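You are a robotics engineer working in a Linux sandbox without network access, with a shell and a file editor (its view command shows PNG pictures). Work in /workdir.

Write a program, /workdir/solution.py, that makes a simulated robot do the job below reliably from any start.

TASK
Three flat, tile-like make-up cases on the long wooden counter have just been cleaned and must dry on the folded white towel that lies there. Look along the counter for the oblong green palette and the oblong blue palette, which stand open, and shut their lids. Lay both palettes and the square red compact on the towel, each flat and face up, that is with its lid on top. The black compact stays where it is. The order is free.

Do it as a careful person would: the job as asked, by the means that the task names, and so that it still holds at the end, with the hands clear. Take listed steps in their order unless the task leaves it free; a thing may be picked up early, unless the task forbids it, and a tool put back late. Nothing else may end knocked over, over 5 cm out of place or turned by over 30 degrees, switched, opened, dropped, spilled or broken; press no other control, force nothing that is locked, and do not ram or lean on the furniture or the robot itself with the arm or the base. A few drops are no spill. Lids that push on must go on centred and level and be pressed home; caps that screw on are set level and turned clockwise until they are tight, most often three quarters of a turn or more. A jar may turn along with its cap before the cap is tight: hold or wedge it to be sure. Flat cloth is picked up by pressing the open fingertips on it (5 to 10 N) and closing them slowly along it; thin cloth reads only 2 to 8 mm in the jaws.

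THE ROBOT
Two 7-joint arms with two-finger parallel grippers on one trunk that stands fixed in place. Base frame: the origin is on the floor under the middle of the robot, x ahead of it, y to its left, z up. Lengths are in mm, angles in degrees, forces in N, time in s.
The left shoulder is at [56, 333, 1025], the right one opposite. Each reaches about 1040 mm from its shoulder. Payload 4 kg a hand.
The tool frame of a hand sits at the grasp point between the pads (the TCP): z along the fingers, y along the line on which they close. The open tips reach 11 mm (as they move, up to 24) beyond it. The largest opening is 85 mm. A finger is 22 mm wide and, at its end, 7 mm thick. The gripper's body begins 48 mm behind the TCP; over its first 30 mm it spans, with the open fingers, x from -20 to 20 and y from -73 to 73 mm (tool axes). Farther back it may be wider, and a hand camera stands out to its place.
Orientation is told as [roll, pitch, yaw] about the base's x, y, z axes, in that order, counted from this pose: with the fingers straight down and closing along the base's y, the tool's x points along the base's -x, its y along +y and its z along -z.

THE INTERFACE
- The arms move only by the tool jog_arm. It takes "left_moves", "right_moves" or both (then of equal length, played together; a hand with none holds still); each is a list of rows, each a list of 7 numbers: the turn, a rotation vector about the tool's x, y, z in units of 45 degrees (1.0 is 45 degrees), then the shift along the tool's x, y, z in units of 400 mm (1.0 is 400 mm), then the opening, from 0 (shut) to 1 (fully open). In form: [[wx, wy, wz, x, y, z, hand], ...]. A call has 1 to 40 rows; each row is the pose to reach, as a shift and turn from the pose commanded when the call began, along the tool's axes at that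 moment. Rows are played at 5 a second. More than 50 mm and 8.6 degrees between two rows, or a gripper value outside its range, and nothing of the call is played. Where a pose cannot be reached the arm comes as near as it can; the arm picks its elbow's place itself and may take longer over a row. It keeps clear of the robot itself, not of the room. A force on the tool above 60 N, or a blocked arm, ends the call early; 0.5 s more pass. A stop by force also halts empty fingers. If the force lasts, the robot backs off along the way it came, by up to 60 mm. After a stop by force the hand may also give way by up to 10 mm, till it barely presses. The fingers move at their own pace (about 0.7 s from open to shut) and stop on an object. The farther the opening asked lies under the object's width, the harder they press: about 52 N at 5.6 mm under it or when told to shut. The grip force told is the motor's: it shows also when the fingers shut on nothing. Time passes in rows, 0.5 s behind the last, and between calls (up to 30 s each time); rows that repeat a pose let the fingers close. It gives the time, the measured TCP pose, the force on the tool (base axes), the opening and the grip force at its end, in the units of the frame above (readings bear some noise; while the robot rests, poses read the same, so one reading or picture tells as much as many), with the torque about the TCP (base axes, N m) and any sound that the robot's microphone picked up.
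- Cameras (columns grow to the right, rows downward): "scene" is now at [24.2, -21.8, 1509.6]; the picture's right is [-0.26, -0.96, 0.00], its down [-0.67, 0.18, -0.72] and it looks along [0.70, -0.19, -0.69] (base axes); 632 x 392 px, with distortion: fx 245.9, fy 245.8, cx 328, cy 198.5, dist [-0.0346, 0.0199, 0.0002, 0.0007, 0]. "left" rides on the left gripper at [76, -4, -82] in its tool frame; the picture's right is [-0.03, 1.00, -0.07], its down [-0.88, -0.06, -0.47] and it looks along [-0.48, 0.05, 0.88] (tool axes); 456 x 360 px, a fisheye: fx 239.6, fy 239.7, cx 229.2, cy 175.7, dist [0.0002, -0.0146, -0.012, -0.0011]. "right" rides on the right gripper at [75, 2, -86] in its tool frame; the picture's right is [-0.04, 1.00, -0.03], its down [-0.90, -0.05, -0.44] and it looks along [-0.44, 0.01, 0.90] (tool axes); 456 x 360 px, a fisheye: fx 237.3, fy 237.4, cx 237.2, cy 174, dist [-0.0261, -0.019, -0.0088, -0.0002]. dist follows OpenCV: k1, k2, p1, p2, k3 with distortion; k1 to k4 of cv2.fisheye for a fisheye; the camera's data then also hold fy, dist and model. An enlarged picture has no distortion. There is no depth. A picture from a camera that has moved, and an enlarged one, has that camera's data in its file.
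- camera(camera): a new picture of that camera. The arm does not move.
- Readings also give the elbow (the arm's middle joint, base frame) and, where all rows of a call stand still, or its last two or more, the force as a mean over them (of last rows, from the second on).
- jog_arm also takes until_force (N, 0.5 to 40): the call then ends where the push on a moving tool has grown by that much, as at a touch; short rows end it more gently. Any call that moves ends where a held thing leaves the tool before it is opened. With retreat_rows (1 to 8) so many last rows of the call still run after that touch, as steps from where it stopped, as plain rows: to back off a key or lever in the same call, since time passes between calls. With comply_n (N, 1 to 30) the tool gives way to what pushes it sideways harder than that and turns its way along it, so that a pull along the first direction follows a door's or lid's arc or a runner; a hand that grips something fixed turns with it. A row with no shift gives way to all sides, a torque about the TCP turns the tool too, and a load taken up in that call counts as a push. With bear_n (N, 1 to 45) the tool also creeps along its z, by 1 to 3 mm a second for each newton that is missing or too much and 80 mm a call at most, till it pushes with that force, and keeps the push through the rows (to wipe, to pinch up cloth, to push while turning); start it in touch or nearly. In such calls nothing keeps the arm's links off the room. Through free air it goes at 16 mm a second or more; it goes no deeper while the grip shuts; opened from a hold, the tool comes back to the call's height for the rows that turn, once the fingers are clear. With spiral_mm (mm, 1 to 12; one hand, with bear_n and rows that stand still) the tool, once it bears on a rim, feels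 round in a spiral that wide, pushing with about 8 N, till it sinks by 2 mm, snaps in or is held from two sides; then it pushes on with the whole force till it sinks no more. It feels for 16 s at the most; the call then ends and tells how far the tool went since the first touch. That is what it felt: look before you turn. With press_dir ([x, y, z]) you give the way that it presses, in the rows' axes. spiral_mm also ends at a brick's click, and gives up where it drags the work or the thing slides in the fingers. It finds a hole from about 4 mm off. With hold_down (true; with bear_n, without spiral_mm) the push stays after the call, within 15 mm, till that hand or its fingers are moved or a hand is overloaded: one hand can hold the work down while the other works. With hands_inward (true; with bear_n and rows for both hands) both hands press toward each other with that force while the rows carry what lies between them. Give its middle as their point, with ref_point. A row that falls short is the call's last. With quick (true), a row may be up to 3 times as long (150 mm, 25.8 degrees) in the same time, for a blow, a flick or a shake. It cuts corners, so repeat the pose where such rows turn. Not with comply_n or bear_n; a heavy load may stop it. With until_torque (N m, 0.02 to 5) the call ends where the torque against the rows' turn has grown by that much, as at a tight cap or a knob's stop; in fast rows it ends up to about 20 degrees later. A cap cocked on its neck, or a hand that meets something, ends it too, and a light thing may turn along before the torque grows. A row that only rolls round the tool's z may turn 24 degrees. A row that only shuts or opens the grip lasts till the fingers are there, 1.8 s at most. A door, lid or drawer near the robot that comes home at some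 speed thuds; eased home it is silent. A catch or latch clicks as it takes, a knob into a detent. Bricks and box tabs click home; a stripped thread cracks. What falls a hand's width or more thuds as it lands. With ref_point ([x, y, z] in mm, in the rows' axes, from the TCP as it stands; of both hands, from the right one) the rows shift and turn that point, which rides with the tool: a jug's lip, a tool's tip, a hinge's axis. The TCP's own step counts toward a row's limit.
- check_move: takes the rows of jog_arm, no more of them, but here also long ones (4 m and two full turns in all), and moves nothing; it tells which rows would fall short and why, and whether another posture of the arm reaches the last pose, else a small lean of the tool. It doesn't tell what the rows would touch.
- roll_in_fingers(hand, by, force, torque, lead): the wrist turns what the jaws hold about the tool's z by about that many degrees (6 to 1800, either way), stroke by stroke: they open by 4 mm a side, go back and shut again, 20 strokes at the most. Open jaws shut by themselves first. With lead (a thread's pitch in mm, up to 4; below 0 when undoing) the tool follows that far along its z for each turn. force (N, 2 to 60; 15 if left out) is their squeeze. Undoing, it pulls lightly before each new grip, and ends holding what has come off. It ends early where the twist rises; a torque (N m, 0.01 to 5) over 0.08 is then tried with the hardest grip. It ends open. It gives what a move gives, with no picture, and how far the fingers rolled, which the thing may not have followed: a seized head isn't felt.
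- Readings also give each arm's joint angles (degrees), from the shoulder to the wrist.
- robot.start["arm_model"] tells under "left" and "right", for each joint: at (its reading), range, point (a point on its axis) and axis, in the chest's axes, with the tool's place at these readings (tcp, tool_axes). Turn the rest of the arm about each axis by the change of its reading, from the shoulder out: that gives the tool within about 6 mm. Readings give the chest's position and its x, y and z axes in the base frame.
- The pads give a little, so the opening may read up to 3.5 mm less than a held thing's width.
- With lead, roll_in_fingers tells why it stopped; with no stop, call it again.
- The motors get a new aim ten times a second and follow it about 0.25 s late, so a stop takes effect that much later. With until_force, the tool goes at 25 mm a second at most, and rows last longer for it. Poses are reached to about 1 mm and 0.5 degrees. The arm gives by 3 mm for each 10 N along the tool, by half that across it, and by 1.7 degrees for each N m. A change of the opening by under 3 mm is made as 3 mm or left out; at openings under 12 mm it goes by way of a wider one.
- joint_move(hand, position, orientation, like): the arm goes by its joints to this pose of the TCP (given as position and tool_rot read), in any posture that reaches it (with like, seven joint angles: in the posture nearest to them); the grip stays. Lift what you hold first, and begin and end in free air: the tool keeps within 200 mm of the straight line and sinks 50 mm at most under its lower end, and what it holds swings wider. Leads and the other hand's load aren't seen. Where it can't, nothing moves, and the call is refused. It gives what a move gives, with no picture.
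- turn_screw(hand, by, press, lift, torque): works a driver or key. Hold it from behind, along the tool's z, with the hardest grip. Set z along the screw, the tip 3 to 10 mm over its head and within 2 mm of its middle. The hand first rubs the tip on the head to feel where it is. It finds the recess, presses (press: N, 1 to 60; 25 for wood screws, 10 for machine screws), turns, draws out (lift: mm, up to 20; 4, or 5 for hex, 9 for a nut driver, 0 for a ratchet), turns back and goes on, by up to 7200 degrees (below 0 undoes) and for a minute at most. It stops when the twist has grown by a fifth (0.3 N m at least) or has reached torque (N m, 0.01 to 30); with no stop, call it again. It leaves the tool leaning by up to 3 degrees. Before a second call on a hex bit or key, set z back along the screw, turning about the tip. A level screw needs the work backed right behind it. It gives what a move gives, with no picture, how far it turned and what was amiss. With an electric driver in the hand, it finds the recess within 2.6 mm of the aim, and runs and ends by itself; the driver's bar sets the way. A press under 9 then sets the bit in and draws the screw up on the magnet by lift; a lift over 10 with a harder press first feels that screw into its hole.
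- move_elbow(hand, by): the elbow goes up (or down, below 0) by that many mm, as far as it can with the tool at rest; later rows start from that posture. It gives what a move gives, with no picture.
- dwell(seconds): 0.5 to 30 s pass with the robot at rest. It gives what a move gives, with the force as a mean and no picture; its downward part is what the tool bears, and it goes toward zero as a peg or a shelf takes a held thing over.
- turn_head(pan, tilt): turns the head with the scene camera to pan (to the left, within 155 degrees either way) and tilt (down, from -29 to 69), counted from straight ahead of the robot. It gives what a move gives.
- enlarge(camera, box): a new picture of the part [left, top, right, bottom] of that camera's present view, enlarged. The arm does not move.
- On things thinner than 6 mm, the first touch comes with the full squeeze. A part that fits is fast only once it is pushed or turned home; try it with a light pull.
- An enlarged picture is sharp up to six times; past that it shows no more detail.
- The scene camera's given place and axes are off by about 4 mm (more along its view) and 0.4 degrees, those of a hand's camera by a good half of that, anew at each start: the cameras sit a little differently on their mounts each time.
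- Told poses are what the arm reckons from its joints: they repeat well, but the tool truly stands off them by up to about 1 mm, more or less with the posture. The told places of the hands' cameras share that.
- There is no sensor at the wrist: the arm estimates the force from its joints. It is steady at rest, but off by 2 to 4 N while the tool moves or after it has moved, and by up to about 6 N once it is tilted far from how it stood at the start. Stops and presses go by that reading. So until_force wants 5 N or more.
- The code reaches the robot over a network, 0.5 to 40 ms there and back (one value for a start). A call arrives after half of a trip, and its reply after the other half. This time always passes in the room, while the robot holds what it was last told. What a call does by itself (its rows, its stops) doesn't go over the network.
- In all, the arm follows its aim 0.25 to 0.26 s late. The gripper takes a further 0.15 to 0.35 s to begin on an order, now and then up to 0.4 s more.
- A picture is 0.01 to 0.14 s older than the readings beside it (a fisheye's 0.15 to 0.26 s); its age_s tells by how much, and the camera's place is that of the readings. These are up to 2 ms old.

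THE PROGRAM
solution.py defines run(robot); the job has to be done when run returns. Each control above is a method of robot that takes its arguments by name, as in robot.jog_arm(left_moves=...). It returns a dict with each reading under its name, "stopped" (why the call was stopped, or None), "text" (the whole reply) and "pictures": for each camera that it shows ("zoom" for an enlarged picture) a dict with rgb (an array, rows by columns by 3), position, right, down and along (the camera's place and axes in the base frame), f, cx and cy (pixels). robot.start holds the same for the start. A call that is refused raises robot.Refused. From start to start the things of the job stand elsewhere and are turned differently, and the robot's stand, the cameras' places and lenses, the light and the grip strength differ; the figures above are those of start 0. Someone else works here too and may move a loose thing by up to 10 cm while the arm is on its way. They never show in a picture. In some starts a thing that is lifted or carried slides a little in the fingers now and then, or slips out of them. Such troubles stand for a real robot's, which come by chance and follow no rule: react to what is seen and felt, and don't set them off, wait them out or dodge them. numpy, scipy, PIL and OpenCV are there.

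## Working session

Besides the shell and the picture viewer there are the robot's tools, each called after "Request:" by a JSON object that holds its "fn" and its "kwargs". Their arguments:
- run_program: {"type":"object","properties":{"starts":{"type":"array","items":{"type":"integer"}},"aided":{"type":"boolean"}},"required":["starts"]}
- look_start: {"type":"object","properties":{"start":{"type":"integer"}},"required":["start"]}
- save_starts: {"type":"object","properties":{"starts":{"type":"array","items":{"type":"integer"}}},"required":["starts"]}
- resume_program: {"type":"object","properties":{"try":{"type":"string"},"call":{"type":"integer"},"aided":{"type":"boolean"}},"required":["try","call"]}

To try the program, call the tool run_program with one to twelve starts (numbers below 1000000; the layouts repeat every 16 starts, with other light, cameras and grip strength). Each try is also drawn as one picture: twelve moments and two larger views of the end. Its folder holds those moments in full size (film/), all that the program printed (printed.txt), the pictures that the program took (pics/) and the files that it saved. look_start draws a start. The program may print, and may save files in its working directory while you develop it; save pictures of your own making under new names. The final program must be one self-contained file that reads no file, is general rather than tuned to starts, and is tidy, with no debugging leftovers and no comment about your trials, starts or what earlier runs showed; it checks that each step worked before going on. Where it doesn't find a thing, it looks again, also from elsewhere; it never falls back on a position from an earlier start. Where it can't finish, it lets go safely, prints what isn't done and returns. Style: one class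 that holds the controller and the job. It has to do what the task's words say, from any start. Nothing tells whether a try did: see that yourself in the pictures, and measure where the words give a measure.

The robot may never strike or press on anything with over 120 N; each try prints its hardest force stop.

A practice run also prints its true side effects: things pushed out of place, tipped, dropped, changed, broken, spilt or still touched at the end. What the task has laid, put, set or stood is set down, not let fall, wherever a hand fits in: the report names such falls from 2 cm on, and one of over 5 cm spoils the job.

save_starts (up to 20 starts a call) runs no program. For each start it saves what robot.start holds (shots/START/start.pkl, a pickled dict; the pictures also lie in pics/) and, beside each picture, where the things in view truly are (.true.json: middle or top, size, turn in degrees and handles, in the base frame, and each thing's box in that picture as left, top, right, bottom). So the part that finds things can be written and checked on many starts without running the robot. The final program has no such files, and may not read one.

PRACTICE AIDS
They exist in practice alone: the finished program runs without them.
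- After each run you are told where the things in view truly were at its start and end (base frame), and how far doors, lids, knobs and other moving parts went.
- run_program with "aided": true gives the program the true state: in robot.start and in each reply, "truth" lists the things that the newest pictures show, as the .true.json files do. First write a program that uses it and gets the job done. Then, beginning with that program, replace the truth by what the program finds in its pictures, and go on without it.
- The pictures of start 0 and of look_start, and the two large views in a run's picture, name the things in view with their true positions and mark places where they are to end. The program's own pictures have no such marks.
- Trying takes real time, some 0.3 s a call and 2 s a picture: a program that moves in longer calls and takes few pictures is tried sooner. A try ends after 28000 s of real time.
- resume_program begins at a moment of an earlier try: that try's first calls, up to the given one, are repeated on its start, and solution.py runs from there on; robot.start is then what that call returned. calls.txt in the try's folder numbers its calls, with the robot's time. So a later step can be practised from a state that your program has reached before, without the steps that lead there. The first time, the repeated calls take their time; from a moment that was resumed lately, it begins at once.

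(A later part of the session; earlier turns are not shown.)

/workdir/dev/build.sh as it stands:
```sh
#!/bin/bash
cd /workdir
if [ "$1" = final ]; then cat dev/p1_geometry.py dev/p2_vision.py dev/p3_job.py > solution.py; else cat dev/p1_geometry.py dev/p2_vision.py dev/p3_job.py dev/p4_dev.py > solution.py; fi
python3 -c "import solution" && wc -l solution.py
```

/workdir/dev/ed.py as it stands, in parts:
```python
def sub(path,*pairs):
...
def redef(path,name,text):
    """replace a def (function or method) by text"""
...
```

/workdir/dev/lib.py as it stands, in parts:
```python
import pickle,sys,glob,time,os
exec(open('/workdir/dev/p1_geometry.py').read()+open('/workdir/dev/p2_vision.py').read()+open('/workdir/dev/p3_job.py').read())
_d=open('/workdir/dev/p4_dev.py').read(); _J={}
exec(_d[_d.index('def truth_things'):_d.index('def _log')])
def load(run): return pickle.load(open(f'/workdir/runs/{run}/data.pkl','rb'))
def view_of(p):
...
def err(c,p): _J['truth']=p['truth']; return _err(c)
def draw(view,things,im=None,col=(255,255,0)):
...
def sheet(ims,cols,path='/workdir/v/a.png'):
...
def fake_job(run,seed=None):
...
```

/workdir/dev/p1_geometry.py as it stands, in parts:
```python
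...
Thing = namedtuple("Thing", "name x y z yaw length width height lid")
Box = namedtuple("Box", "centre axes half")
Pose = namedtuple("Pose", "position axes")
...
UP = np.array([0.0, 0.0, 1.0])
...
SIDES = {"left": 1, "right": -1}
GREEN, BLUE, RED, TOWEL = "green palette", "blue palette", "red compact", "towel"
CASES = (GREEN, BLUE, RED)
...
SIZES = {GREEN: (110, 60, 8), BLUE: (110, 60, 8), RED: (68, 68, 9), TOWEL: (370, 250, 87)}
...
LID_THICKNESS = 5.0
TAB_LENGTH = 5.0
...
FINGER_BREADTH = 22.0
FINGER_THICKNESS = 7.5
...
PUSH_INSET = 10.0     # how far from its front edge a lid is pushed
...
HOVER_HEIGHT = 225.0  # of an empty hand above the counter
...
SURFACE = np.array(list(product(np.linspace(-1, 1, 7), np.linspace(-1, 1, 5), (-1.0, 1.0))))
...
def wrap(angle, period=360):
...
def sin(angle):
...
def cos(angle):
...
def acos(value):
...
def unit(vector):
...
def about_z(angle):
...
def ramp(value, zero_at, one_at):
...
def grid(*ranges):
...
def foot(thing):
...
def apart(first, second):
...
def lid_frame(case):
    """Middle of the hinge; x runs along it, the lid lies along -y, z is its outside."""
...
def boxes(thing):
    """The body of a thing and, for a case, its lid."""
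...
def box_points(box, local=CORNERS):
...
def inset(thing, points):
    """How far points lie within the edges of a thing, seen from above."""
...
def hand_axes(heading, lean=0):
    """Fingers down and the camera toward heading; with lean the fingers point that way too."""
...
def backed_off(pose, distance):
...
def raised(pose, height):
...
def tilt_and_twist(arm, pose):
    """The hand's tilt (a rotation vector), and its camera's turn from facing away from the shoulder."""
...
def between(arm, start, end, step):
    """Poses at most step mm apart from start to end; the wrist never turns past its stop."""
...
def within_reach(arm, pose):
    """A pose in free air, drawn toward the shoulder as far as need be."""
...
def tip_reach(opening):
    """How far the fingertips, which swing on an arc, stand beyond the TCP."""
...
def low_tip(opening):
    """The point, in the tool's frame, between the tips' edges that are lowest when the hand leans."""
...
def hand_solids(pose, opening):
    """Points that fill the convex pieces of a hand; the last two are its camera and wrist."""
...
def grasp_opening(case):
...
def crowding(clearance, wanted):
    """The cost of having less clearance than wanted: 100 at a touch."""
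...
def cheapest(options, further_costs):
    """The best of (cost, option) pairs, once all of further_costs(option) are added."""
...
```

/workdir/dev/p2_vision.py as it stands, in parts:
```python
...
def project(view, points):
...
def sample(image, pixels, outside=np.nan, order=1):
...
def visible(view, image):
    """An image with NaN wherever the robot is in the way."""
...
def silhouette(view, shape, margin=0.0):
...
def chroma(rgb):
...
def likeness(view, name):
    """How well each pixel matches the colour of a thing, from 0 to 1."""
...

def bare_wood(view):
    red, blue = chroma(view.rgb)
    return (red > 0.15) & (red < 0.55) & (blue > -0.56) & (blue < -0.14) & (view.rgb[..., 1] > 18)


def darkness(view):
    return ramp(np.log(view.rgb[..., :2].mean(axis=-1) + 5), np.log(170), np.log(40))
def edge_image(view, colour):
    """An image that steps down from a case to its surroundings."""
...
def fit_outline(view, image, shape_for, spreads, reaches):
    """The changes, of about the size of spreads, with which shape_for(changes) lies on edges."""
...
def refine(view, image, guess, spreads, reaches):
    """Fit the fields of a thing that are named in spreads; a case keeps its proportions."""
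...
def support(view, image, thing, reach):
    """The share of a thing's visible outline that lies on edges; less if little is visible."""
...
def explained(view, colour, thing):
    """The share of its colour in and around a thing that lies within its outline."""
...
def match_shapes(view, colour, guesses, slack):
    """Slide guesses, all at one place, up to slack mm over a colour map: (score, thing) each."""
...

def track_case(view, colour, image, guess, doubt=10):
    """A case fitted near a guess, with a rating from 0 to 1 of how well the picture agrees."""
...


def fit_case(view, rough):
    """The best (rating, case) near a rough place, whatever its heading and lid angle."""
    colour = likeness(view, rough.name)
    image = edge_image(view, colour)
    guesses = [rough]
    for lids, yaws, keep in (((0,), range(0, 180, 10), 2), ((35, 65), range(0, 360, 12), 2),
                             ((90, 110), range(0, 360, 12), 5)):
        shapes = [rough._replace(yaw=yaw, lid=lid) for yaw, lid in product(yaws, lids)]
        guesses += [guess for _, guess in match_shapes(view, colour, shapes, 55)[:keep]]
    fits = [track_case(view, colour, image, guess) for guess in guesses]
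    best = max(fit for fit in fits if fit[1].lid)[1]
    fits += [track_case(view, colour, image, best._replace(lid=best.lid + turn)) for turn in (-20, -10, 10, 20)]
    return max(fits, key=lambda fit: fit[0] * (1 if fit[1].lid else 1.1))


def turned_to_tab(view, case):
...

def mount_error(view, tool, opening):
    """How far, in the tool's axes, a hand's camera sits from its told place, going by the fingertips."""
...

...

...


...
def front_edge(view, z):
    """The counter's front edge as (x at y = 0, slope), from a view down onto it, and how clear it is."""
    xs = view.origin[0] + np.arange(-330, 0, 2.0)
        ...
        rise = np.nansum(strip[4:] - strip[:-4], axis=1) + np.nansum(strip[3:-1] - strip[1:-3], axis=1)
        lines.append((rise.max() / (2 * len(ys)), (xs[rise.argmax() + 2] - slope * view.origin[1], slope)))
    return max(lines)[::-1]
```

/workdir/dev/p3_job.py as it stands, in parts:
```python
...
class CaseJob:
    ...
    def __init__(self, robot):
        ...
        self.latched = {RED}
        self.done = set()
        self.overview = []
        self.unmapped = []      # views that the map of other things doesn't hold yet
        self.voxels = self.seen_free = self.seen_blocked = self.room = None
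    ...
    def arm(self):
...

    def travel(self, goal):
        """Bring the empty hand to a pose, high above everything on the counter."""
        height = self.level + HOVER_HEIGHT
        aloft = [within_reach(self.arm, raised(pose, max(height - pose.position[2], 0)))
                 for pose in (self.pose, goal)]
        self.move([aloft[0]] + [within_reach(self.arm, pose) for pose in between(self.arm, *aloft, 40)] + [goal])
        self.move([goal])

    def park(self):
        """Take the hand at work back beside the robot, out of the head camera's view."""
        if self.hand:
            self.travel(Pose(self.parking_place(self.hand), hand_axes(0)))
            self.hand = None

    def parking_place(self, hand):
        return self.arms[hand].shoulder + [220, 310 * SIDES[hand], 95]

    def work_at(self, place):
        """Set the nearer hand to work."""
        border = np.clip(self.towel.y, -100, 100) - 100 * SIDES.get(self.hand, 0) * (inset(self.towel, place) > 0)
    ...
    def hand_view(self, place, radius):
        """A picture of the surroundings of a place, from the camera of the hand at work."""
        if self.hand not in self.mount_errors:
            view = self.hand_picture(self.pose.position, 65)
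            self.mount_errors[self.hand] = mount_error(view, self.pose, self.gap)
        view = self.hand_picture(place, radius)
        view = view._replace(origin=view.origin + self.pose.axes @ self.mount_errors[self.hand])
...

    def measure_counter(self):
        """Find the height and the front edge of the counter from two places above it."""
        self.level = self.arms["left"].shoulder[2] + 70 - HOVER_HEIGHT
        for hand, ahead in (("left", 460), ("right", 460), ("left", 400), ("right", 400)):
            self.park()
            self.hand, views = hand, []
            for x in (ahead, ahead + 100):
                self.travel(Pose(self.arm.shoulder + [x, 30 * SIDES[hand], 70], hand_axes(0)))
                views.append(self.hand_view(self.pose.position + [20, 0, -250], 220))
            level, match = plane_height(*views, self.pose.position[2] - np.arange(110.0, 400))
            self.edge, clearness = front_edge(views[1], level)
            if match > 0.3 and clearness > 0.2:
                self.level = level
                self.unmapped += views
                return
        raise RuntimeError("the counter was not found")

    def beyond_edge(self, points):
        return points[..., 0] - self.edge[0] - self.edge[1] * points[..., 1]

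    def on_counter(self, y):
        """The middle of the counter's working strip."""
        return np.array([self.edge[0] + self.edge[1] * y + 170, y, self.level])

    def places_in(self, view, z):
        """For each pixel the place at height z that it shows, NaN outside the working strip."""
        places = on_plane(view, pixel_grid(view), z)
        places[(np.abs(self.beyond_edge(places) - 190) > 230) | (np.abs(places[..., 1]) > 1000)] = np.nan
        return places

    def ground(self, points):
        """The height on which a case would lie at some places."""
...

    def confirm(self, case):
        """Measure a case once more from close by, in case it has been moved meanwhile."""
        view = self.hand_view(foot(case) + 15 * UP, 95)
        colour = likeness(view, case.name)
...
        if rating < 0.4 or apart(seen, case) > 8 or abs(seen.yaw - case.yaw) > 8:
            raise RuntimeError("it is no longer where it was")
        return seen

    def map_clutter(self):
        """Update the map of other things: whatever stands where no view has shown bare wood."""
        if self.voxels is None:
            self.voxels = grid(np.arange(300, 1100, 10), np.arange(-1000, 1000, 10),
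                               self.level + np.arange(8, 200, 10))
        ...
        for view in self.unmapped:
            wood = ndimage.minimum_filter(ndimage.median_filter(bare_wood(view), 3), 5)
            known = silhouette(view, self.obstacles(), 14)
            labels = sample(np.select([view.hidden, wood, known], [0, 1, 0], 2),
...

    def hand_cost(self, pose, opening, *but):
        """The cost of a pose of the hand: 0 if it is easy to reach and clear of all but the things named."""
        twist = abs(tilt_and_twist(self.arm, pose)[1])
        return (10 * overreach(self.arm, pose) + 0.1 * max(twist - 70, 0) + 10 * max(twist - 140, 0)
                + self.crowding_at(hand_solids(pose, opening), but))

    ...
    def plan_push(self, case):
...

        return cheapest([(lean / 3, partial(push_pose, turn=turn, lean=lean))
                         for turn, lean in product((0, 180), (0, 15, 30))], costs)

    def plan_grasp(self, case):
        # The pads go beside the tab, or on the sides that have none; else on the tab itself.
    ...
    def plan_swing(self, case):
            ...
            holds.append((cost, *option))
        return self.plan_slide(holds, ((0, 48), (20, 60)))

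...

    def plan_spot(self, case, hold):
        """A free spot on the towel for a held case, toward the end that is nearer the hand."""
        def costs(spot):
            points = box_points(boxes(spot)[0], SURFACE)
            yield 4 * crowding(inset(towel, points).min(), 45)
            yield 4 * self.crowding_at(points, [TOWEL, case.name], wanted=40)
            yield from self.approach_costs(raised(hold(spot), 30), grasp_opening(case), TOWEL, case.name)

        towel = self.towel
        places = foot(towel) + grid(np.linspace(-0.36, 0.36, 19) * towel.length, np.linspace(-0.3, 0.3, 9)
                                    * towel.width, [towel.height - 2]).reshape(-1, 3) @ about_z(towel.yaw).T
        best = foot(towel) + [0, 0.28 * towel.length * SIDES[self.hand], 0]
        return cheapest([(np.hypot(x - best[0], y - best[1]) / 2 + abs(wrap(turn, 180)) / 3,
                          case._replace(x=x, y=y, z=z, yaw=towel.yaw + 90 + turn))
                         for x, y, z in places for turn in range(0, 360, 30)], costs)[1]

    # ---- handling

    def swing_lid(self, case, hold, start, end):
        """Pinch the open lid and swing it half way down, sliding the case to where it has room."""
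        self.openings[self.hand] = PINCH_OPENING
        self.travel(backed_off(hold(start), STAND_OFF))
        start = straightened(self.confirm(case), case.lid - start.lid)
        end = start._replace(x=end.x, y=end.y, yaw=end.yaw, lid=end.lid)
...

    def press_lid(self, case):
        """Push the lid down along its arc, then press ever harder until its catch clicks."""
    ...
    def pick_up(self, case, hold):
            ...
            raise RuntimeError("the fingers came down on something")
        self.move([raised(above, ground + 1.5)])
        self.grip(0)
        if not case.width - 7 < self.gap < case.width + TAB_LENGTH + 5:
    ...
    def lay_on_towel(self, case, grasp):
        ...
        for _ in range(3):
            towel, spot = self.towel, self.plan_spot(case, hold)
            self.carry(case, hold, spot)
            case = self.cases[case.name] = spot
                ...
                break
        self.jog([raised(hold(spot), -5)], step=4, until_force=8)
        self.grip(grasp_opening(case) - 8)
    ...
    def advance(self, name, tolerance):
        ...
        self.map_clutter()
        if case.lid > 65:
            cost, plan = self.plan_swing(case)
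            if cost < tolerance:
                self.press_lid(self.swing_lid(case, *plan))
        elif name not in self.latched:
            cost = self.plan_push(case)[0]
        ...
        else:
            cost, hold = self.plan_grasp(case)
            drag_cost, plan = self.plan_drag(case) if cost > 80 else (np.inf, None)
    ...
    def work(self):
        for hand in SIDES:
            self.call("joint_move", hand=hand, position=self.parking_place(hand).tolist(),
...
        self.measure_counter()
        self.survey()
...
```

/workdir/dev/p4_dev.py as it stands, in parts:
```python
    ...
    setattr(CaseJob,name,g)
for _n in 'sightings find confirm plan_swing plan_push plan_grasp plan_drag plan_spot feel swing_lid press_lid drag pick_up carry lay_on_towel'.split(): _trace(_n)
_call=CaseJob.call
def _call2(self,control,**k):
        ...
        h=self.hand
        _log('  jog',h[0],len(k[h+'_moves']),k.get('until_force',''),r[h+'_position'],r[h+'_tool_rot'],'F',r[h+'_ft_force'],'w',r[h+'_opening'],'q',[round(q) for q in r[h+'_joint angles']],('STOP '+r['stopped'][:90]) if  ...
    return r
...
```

View /workdir/v/a.png

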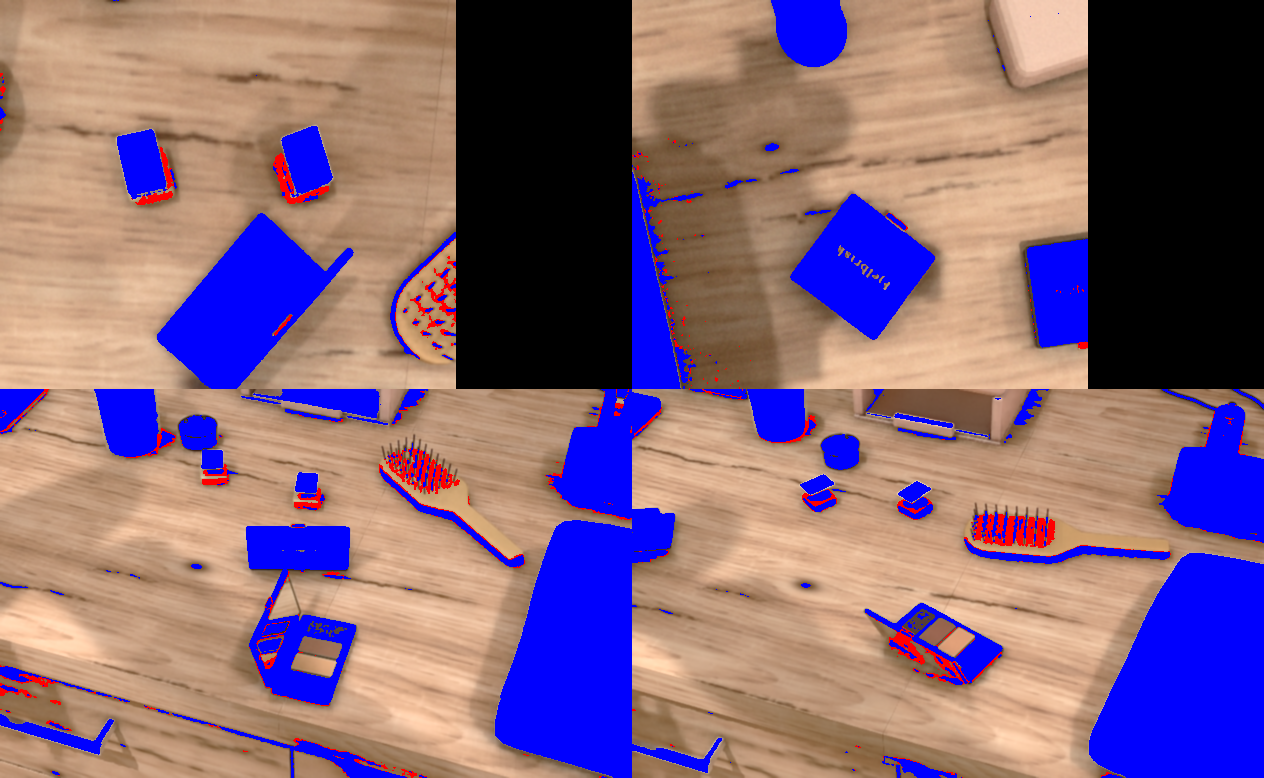

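```bash
cd /workdir && python3 - <<'E'
exec(open('/workdir/dev/ed.py').read())
G,V,J='p1_geometry.py','p2_vision.py','p3_job.py'
redef(G,'overreach','''
def posture(arm, pose):
    """With the elbow up: the arm's spare length, the wrist's bend, and how much of that is downward."""
    line = backed_off(pose, arm.hand).position - arm.shoulder
    span, along = np.linalg.norm(line), unit(line)
    across = unit(UP - along * along[2])
    dip = acos((arm.fore ** 2 + span ** 2 - arm.upper ** 2) / (2 * arm.fore * span))
    forearm, below = along * cos(dip) - across * sin(dip), -along * sin(dip) - across * cos(dip)
    return arm.upper + arm.fore - span, acos(forearm @ pose.axes[:, 2]), 90 - acos(below @ pose.axes[:, 2])


def overreach(arm, pose):
    """By about how many mm a pose overstretches the arm or overbends its wrist."""
    spare, bend, _ = posture(arm, pose)
    return max(20 - spare, 4 * (bend - 109), 0)


def strain(arm, pose):
    """The cost of a pose that is out of reach, or in which the wrist is nearly straight or wound up."""
    twist = abs(tilt_and_twist(arm, pose)[1])
    return (10 * overreach(arm, pose) + crowding(posture(arm, pose)[2] - 6, 18)
            + 0.1 * max(twist - 70, 0) + 10 * max(twist - 140, 0))
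''')
redef(G,'push_pose','''
def push_pose(case, turn, lean, inward=PUSH_INSET):
    """The front edge of the shut fingertips on the lid, inward from the lid's front edge."""
    hinge, lid = lid_frame(case)
    axes = hand_axes(case.yaw + turn, lean)
    contact = hinge + lid @ [0, inward - case.width, LID_THICKNESS]
    tips = contact + about_z(case.yaw) @ [0, FINGER_THICKNESS, 0]
    return Pose(tips - axes @ (low_tip(0) * [lean > 0, 1, 1]), axes)
''')
redef(V,'bare_wood','''
def bare_wood(view):
    red, blue = chroma(view.rgb)
    return ((red > 0.15) & (red < 0.55) & (blue > -0.56) & (blue < -0.14) & (red + blue > -0.19)
            & (view.rgb[..., 1] > 18))
''')
redef(V,'track_case','''
def plainness(view, case):
    """1 if the top of a case is plain like a lid, 0 if it changes from pan to pan."""
    local = grid(np.linspace(-0.44, 0.44, 24) * case.length, np.linspace(-0.32, 0.32, 9) * case.width,
                 [case.height + LID_THICKNESS])[:, :, 0]
    grey = sample(visible(view, view.rgb.mean(axis=-1)), project(view, foot(case) + local @ about_z(case.yaw).T))
    steps = np.abs(np.diff(np.log(np.sort(grey, axis=1)[:, 2] + 20)))
    return ramp(np.nansum(np.maximum(steps - 0.06, 0)), 1.1, 0.5)


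def track_case(view, colour, image, guess, doubt=10):
    """A case fitted near a guess, with a rating from 0 to 1 of how well the picture agrees."""
    spreads = {"x": doubt, "y": doubt, "yaw": doubt, "width": doubt / 5, "lid": doubt if guess.lid else 0}
    case = refine(view, image, guess, spreads, (7, 5, 3, 2))
    likely = ramp(abs(case.width / SIZES[case.name][1] - 1), 0.25, 0.15)
    likely *= 12 < case.lid < 125 if case.lid else plainness(view, case)
    return likely * support(view, image, case, 1.5) * explained(view, colour, case), case
''')
redef(V,'fit_case','''
def fit_case(view, rough):
    """The best (rating, case) near a rough place, whatever its heading and lid angle."""
    colour = likeness(view, rough.name)
    image = edge_image(view, colour)
    guesses = [rough]
    for lid, keep in ((0, 2), (30, 2), (50, 3), (70, 2), (90, 3), (110, 3)):
        shapes = [rough._replace(yaw=yaw, lid=lid) for yaw in range(0, 360 if lid else 180, 12)]
        guesses += [guess for _, guess in match_shapes(view, colour, shapes, 55)[:keep]]
    fits = [track_case(view, colour, image, guess) for guess in guesses]
    best = max(fit for fit in fits if fit[1].lid)[1]
    fits += [track_case(view, colour, image, best._replace(lid=best.lid + turn)) for turn in (-20, -10, 10, 20)]
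    return max(fits, key=lambda fit: fit[0] * (1 if fit[1].lid else 1.1))
''')
redef(V,'mount_error','''
def mount_error(views, tool, opening):
    """How far, in the tool's axes, a hand's camera sits from its told place.

    The views show its own fingertips before different backgrounds; tool is the pose of the last.
    """
    half = np.array([FINGER_BREADTH, FINGER_THICKNESS, 20]) / 2
    centres = np.array([[0, side * (opening / 2 + half[1]), tip_reach(opening) - half[2]] for side in (-1, 1)])

    def fingertips(error):
        return [Box(tool.position + tool.axes @ (centre - error), tool.axes, half) for centre in centres]

    image = ramp(np.max([view.rgb[..., 0] for view in views], axis=0), 190, 50)
    return fit_outline(views[-1], image, fingertips, (2.5, 2.5, 2.5), (6, 4, 2, 1))
''')

redef(J,'travel','''
    def travel(self, goal):
        """Bring the empty hand to a pose, high above everything on the counter."""
        def aloft(pose):
            return within_reach(self.arm, raised(pose, max(self.level + HOVER_HEIGHT - pose.position[2], 0)))

        angles = self.readings[self.hand + "_joint angles"]
        if angles[5] < 0 or max(abs(angles[2]), abs(angles[4])) > 110:
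            self.jog([aloft(self.pose)])
            self.unwind(self.hand)
        way = between(self.arm, aloft(self.pose), aloft(goal), 40)
        self.move([aloft(self.pose)] + [within_reach(self.arm, pose) for pose in way] + [goal])
        self.move([goal])

    def unwind(self, hand):
        """Park a hand by its joints, in the elbow-up posture that the plans rely on."""
        self.call("joint_move", hand=hand, position=self.parking_place(hand).tolist(),
                  orientation=[0, 0, 180], like=[-55, 5, 0, 90, 0, 85, 55])
''')
sub(J,'''            self.call("joint_move", hand=hand, position=self.parking_place(hand).tolist(),
                      orientation=[0, 0, 180], like=[-55, 5, 0, 90, 0, 85, 55])
        self.measure_counter()''','''            self.unwind(hand)
        self.measure_counter()''',
'''        if self.hand not in self.mount_errors:
            view = self.hand_picture(self.pose.position, 65)
            self.mount_errors[self.hand] = mount_error(view, self.pose, self.gap)
        view = self.hand_picture(place, radius)''','''        view = self.hand_picture(place, radius)''',
'''            wood = ndimage.minimum_filter(ndimage.median_filter(bare_wood(view), 3), 5)
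''','''            wood = ndimage.maximum_filter(ndimage.minimum_filter(ndimage.median_filter(bare_wood(view), 3), 13), 9)
''',
'''        self.done = set()
''','''        self.done = set()
        self.doubted = None     # the case that a close look last failed to confirm
''',
'((0, 48), (20, 60))','((0, 48), (12, 56), (30, 64))',
'if case.lid > 65:','if case.lid > 70:',
'self.press_lid(self.swing_lid(case, *plan))','self.push_lid(self.swing_lid(case, *plan))',
'''            if cost < tolerance:
                self.press_lid(case)
''','''            if cost < tolerance:
                (self.push_lid if case.lid else self.latch_lid)(case)
''',
'cost, hold = self.plan_grasp(case)','cost, hold = self.plan_grasp(case, with_spot=True)',
'self.plan_spot(case, hold)\n','self.plan_spot(case, hold)[1]\n',
'raised(hold(spot), -5)','raised(hold(spot), -2)',
'''        self.move([raised(above, ground + 1.5)])
''','''        if touched and case.z == self.level:
            self.level += ground
            self.towel = self.towel._replace(z=self.level)
        self.move([raised(above, ground + 1.5)])
''')
redef(J,'measure_counter','''
    def measure_counter(self):
        """Find each hand camera's true place and, with them, the counter's height and front edge."""
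        self.level = self.arms["left"].shoulder[2] + 70 - HOVER_HEIGHT
        levels, edge_points = [], []
        for hand, ahead in (("left", 460), ("right", 460), ("left", 400), ("left", 500)):
            if levels and len(self.mount_errors) == len(SIDES):
                break
            self.park()
            self.hand = hand
            near, far = (Pose(self.arm.shoulder + [x, 60 * SIDES[hand], 70], hand_axes(0, 32))
                         for x in (ahead, ahead + 100))
            fingers, views = [], []
            for pose in (near, far):
                self.travel(pose)
                fingers.append(self.hand_picture(self.pose.position, 65))
            self.mount_errors[hand] = mount_error(fingers, self.pose, self.gap)
            for pose in (far, near):
                self.travel(pose)
                views.append(self.hand_view(far.position + [80, 0, -250], 220))
            level, match = plane_height(*views, far.position[2] - np.arange(110.0, 400))
            self.travel(far._replace(axes=hand_axes(0)))
            points, clearness = front_edge(self.hand_view(far.position - 250 * UP, 220), level)
            if match > 0.3 and clearness > 0.2:
                levels.append(level)
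                edge_points += points
                self.unmapped += views
        if not levels:
            raise RuntimeError("the counter was not found")
        self.level, self.edge = np.mean(levels), np.polyfit(*np.transpose(edge_points)[::-1], 1)[::-1]
''')
sub(V,'"""The counter\'s front edge as (x at y = 0, slope), from a view down onto it, and how clear it is."""',
 '"""Two points (x, y) of the counter\'s front edge, from a view down onto it, and how clear it is."""',
 '''        lines.append((rise.max() / (2 * len(ys)), (xs[rise.argmax() + 2] - slope * view.origin[1], slope)))''',
 '''        lines.append((rise.max() / (2 * len(ys)), places[rise.argmax() + 2, [30, -30], :2].tolist()))''')
redef(J,'find','''
    def inspect(self, case):
        """Measure a case from right above its rough pose: (rating, case, view)."""
        for _ in range(3):
            rough = case._replace(z=self.ground(foot(case)))
            self.hover(foot(rough))
            view = self.hand_view(foot(rough), 130)
            rating, case = fit_case(view, rough)
            if rating < 0.25 or (apart(case, rough) < 45 and case.z == self.ground(foot(case))):
                break
        return rating, case if case.lid else turned_to_tab(view, case), view

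    def find(self, name):
        """Look for a case until a fit convinces, or else settle for the best one."""
        last, fair = self.cases.pop(name, None), []
        for rough in self.places_to_look(name, last):
            rating, case, view = self.inspect(rough)
            if rating > (0.55 if last and apart(case, last) < 130 else 0.75):
                break
            if rating > 0.55:
                fair.append((rating, case))
        else:
            if not fair:
                raise RuntimeError("it was not found")
            _, case, view = self.inspect(max(fair)[1])
        self.unmapped.append(view)
        self.cases[name] = case
        return case
''')
redef(J,'confirm','''
    def confirm(self, case):
        """Measure a case once more from close by, as it may have been moved meanwhile."""
        view = self.hand_view(foot(case) + 15 * UP, 95)
        colour = likeness(view, case.name)
        rating, seen = track_case(view, colour, edge_image(view, colour), case, doubt=3)
        if rating > 0.5 and apart(seen, case) < 8 and abs(seen.yaw - case.yaw) < 8:
            return seen._replace(length=case.length, width=case.width)
        if self.doubted and apart(self.doubted, case) < 5:
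            return case     # found there again from above, so it is this view that is poor
        self.doubted = case
        raise RuntimeError("it is not where it was")
''')
redef(J,'hand_cost','''
    def hand_cost(self, pose, opening, *but):
        """The cost of a pose of the hand: 0 if it is easy to reach and clear of all but the things named."""
        return strain(self.arm, pose) + self.crowding_at(hand_solids(pose, opening), but)
''')
redef(J,'plan_grasp','''
    def plan_grasp(self, case, with_spot=False):
        """Plan a grip on a shut case; with_spot, one with which a good spot on the towel is in reach."""
        def costs(hold):
            yield from self.approach_costs(hold(case), grasp_opening(case), case.name)
            yield max(self.plan_spot(case, hold)[0] - 60, 0) if with_spot else 0

        # The pads go beside the tab, or on the sides that have none; else on the tab itself.
        grips = [(25, turn, [0, -TAB_LENGTH / 2, 0]) for turn in (0, 180)]
        if case.name == RED:
            grips += [(0, turn, [0, 0, 0]) for turn in (90, 270)]
        else:
            grips += [(3 + x * cos(turn) / 8, turn, [x, 0, 0]) for turn, x in product((0, 180), (-24, 24))]
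        return cheapest([(cost + extra, partial(grasp_pose, turn=turn, lean=lean, offset=offset))
                         for cost, turn, offset in grips for extra, lean in ((0, 22), (15, 32), (30, 8))], costs)
''')
redef(J,'plan_spot','''
    def plan_spot(self, case, hold):
        """Plan a free spot on the towel for a held case: at the hand's end of it, or in the middle."""
        def costs(spot):
            points = box_points(boxes(spot)[0], SURFACE)
            margin = inset(towel, points).min()
            gap = min((-inset(other, points).max() for other in others), default=np.inf)
            yield 4 * crowding(margin, 45) + 4 * crowding(gap, 40) + 1e4 * (min(margin, gap) < 10)
            yield self.hand_cost(raised(hold(spot), 35), grasp_opening(case), TOWEL, case.name)

        towel, side = self.towel, SIDES[self.hand]
        others = [other for other in self.cases.values() if other.name != case.name]
        more_to_bring = any(side * (other.y - towel.y) > 0 and not self.lies_on_towel(other) for other in others)
        options = []
        for along, across in product(np.linspace(-0.36, 0.36, 19), np.linspace(-0.3, 0.3, 11)):
            x, y, z = foot(towel) + about_z(towel.yaw % 180) @ [side * along * towel.length, across * towel.width,
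                                                                towel.height - 2]
            detour = min(np.hypot((along - lane) * towel.length, across * towel.width) / 2 + 20 * spare
                         for lane, spare in ((0, not more_to_bring), (0.28, more_to_bring)))
            options += [(detour + abs(wrap(turn, 180)) / 3, case._replace(x=x, y=y, z=z, yaw=towel.yaw + 90 + turn))
                        for turn in range(0, 360, 30)]
        return cheapest(options, costs)
''')
redef(J,'press_lid','''
    def touch_lid(self, case, pose):
        """Lower the shut fingers onto a lid that is down; returns the height at which they meet it."""
        touched = self.feel(raised(pose, -14), force=7, step=3)
        rise = self.pose.position[2] - pose.position[2]
        if not touched or not -8 < rise < 12:
            raise RuntimeError("the fingers did not come to rest on the lid")
        return rise

    def press(self, forces):
        """Press down ever harder until a catch clicks."""
        for force in forces:
            if not self.clicked:
                self.jog([self.pose], rest=8, bear_n=force, press_dir=(-UP @ self.pose.axes).tolist())
        self.jog([raised(self.pose, 50)], step=15)

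    def push_lid(self, case):
        """Push a half open lid down along its arc."""
        hold = self.plan_push(case)[1]
        self.openings[self.hand] = 0
        self.travel(raised(hold(case._replace(lid=case.lid + 25)), 40))
        case = self.confirm(case)
        arc = [hold(case._replace(lid=lid)) for lid in np.linspace(case.lid + 25, 12, int(case.lid / 5) + 2)]
        self.clicked = False
        self.move(arc[:1], step=12)
        self.jog(arc, until_force=20)
        case = self.cases[case.name] = case._replace(lid=0)
        self.touch_lid(case, hold(case))
        self.press([15, 28])
        if self.clicked:
            self.latched.add(case.name)

    def latch_lid(self, case):
        """Feel whether a lid that looks shut stands proud at one edge, and press it home there."""
        hold = self.plan_push(case)[1]
        self.openings[self.hand] = 0
        self.travel(raised(hold(case), 70))
        case = self.confirm(case)
        self.clicked = False
        back, front = (hold(case, inward=inward) for inward in (case.width - 2 * FINGER_THICKNESS, 0))
        rises = []
        for pose in (back, front, back):
            self.move([raised(self.pose, 10), raised(pose, 14)], step=15)
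            rises.append(self.touch_lid(case, pose))
            if len(rises) == 2 and rises[1] > rises[0] - 1.2:
                break
        proud = abs(rises[1] - rises[0])
        self.press([15, 30, 45] if proud > 1 else [15])
        if self.clicked or proud < 1.8:
            self.latched.add(case.name)
''')
sub('p4_dev.py','swing_lid press_lid','swing_lid push_lid latch_lid touch_lid',"k.get('until_force','')","k.get('until_force','bear%s'%k['bear_n'] if 'bear_n' in k else '')")
E
dev/build.sh; cat > dev/refit.py <<'E'
exec(open('/workdir/dev/lib.py').read())
from multiprocessing import Pool
def one(run):
    d=load(run); out=[]; seen=[]
    for i,p in enumerate(d['pics']):
        for kind,g,r0,c0 in p['fits']:
            g=Thing(*g)
            if kind!='fit_case': continue
            t=truth_things(p['truth']).get(g.name); key=(g.name,round(g.x/15),round(g.y/15),t and round(t.lid/10))
            if key in seen: continue
            seen.append(key); v=view_of(p); r,c=fit_case(v,g._replace(yaw=0,lid=0,x=g.x+10))
            if t is None or apart(t,g)>70: cat='false'
            else:
                m=360 if t.lid>10 else (90 if c.name==RED else 180)
                cat='bad' if apart(c,t)>7 or abs(wrap(c.yaw-t.yaw,m))>3 or abs(c.lid-t.lid)>6 else 'good'
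            show=cat=='bad' or (cat=='good' and r<.78) or (cat=='false' and r>.5)
            out.append((cat,r,'%s %d %s %.2f %s'%(run,i,cat,r,err(c,p)),cv2.resize(draw(v,[c]),(330,330),interpolation=cv2.INTER_AREA) if show else None))
    return out
cv2.setNumThreads(1)
runs=sorted(os.path.basename(r) for a in sys.argv[1:] for r in glob.glob('/workdir/runs/'+a+'*'))
O=sum(Pool(2).map(one,runs,1),[])
for cat in('good','bad','false'):
    v=[o[1] for o in O if o[0]==cat]; print(cat,len(v),np.round(np.percentile(v,[0,10,50,100]),2) if v else '')
S=[o for o in O if o[3] is not None]
for k,o in enumerate(S[:12]): print(k,o[2])
if S: sheet([o[3] for o in S[:12]],4)
E
export OMP_NUM_THREADS=1; time python3 dev/refit.py 009 010
```

```text
1425 solution.py
good 106 [0.78 0.96 1.   1.  ]
bad 1 [0. 0. 0. 0.]
false 18 [0.   0.1  0.45 0.62]
0 010_start1 10 good 0.78 blu err(0.4 -5.1 -5.5 y-0.8 W-3.9 l5.4/100)
1 010_start4 11 false 0.62 gre err(238.3 544.5 -0.9 y-161.1 W9.9 l-30.0/114)
2 010_start4 12 false 0.62 gre err(234.6 546.3 -0.9 y-161.3 W10.6 l-28.3/114)
3 010_start5 47 bad 0.00 gre err(-96.3 2.3 9.9 y48.3 W-1.9 l91.7/-0)
4 010_start5 48 false 0.60 gre err(127.4 819.2 -73.4 y-86.8 W5.6 l91.7/-0)
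5 010_start5 63 false 0.51 gre err(142.7 850.9 -73.4 y3.5 W-1.9 l81.5/-0)
6 010_start7 14 false 0.62 gre err(-13.1 -4.6 1.6 y-3.0 W-1.4 l12.8/48)
real	1m7.742s
user	2m8.111s
sys	0m0.622s
```

View /workdir/v/a.png

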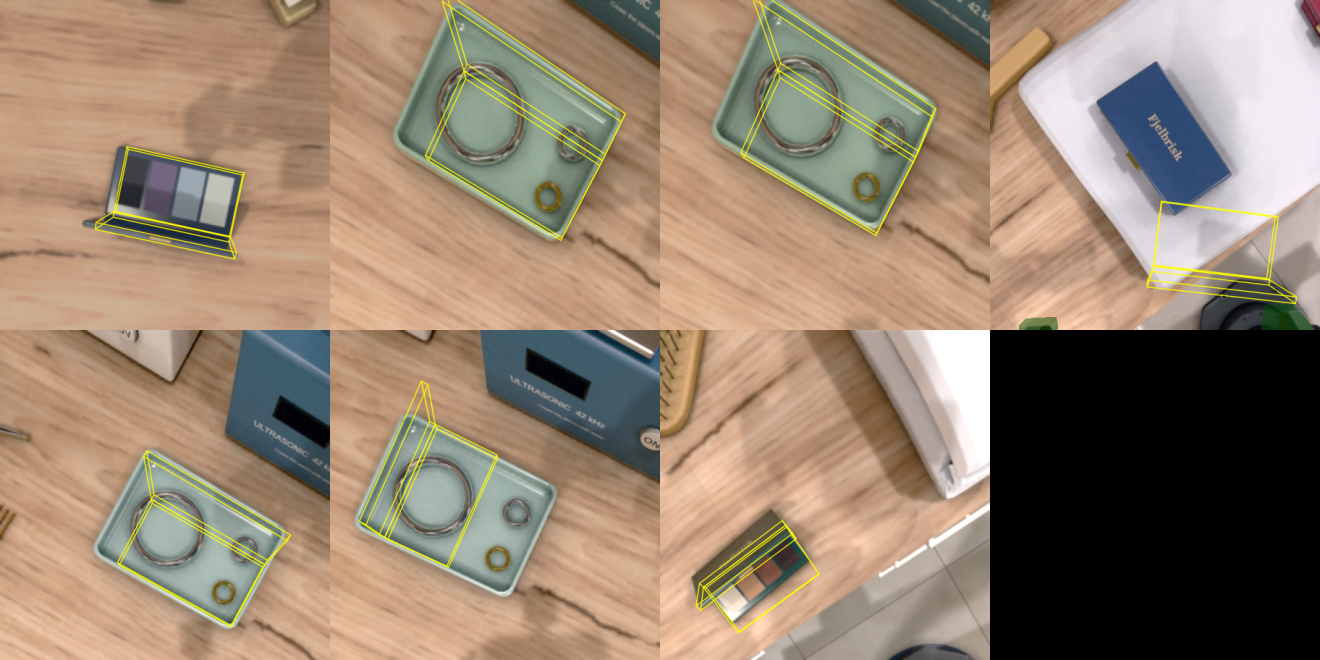

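```bash
cd /workdir && python3 - <<'E'
exec(open('/workdir/dev/ed.py').read())
sub('p2_vision.py','''    likely = ramp(abs(case.width / SIZES[case.name][1] - 1), 0.25, 0.15)
''','''    dark = view.rgb[silhouette(view, boxes(case))].mean(axis=-1) < 100
    likely = ramp(abs(case.width / SIZES[case.name][1] - 1), 0.25, 0.15) * ramp(dark.sum() / (dark.size + 1), 0, 0.25)
''')
E
dev/build.sh; cat > dev/sight.py <<'E'
exec(open('/workdir/dev/lib.py').read())
from multiprocessing import Pool
def one(run):
    d=load(run); j=fake_job(run); V=[view_of(p) for p in d['pics'] if p['cam']=='scene'][:4]; o=run+' '
    for n in CASES:
        S=j.sightings(n,V); o+=n[0]+':'+''.join('T' if apart(s,j.cases[n])<50 else 'f' for s in S)+' '
    if len(sys.argv)>1 and sys.argv[1]=='-p':
      for n in(GREEN,BLUE):
        t=time.time(); c,(h,a,b)=j.plan_swing(j.cases[n]); o+='| %.0f %s st%.0f mv%.0f tn%.0f l%d %.1fs '%(c,list(h.keywords.values()),j.cases[n].lid-a.lid,apart(a,b),b.yaw-a.yaw,b.lid,time.time()-t)
    return o
cv2.setNumThreads(1)
runs=sorted(os.path.basename(r) for a in sys.argv[1:] for r in glob.glob('/workdir/runs/'+a+'*'))
print('\n'.join(Pool(2).map(one,runs,1)))
E
export OMP_NUM_THREADS=1; python3 dev/refit.py 009 010 | head -3; python3 dev/sight.py -p 009 010
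```

```text
1426 solution.py
good 106 [0.78 0.96 1.   1.  ]
bad 1 [0. 0. 0. 0.]
false 18 [0.   0.1  0.37 0.62]
009_start3 g:Tf b:Tf r:Tf | 28 [-1, 0, 0] st12 mv45 tn-40 l48 0.4s | 5 [1, 0, 0] st0 mv0 tn20 l48 0.1s 
010_start0 g:Tff b:T r:Tf | 10 [1, 0, 0] st0 mv0 tn0 l48 0.3s | 23 [-1, 36, 0] st0 mv28 tn40 l48 0.9s 
010_start1 g:Tf b:Tf r:T | 77 [-1, 0, 32] st24 mv87 tn20 l48 1.3s | 14 [1, 18, 0] st0 mv0 tn-40 l48 0.2s 
010_start14 g:Tff b:fT r:Tff | 27 [1, 0, 0] st12 mv45 tn40 l48 0.5s | 35 [1, 18, 0] st0 mv45 tn-60 l48 1.4s 
010_start2 g:Tf b:Tf r:Tff | 34 [1, 0, 0] st0 mv87 tn-40 l48 1.1s | 15 [1, 0, 0] st0 mv0 tn-60 l48 0.3s 
010_start4 g:f b:T r:Tff | 189 [1, 0, 0] st0 mv157 tn-80 l48 14.6s | 32 [-1, 18, 0] st0 mv20 tn80 l48 2.2s 
010_start5 g:Tff b:Tf r:Tff | 7 [1, 0, 0] st0 mv0 tn0 l48 0.2s | 25 [-1, 0, -32] st0 mv20 tn20 l48 0.5s 
010_start6 g:Tf b:Tff r:T | 29 [1, 0, 0] st0 mv28 tn60 l48 0.8s | 14 [-1, 18, 0] st0 mv0 tn20 l48 0.4s 
010_start7 g:Tf b:Tf r:Tf | 35 [1, 0, 0] st0 mv64 tn60 l48 0.6s | 18 [-1, 18, 0] st0 mv20 tn-40 l48 0.3s 
```

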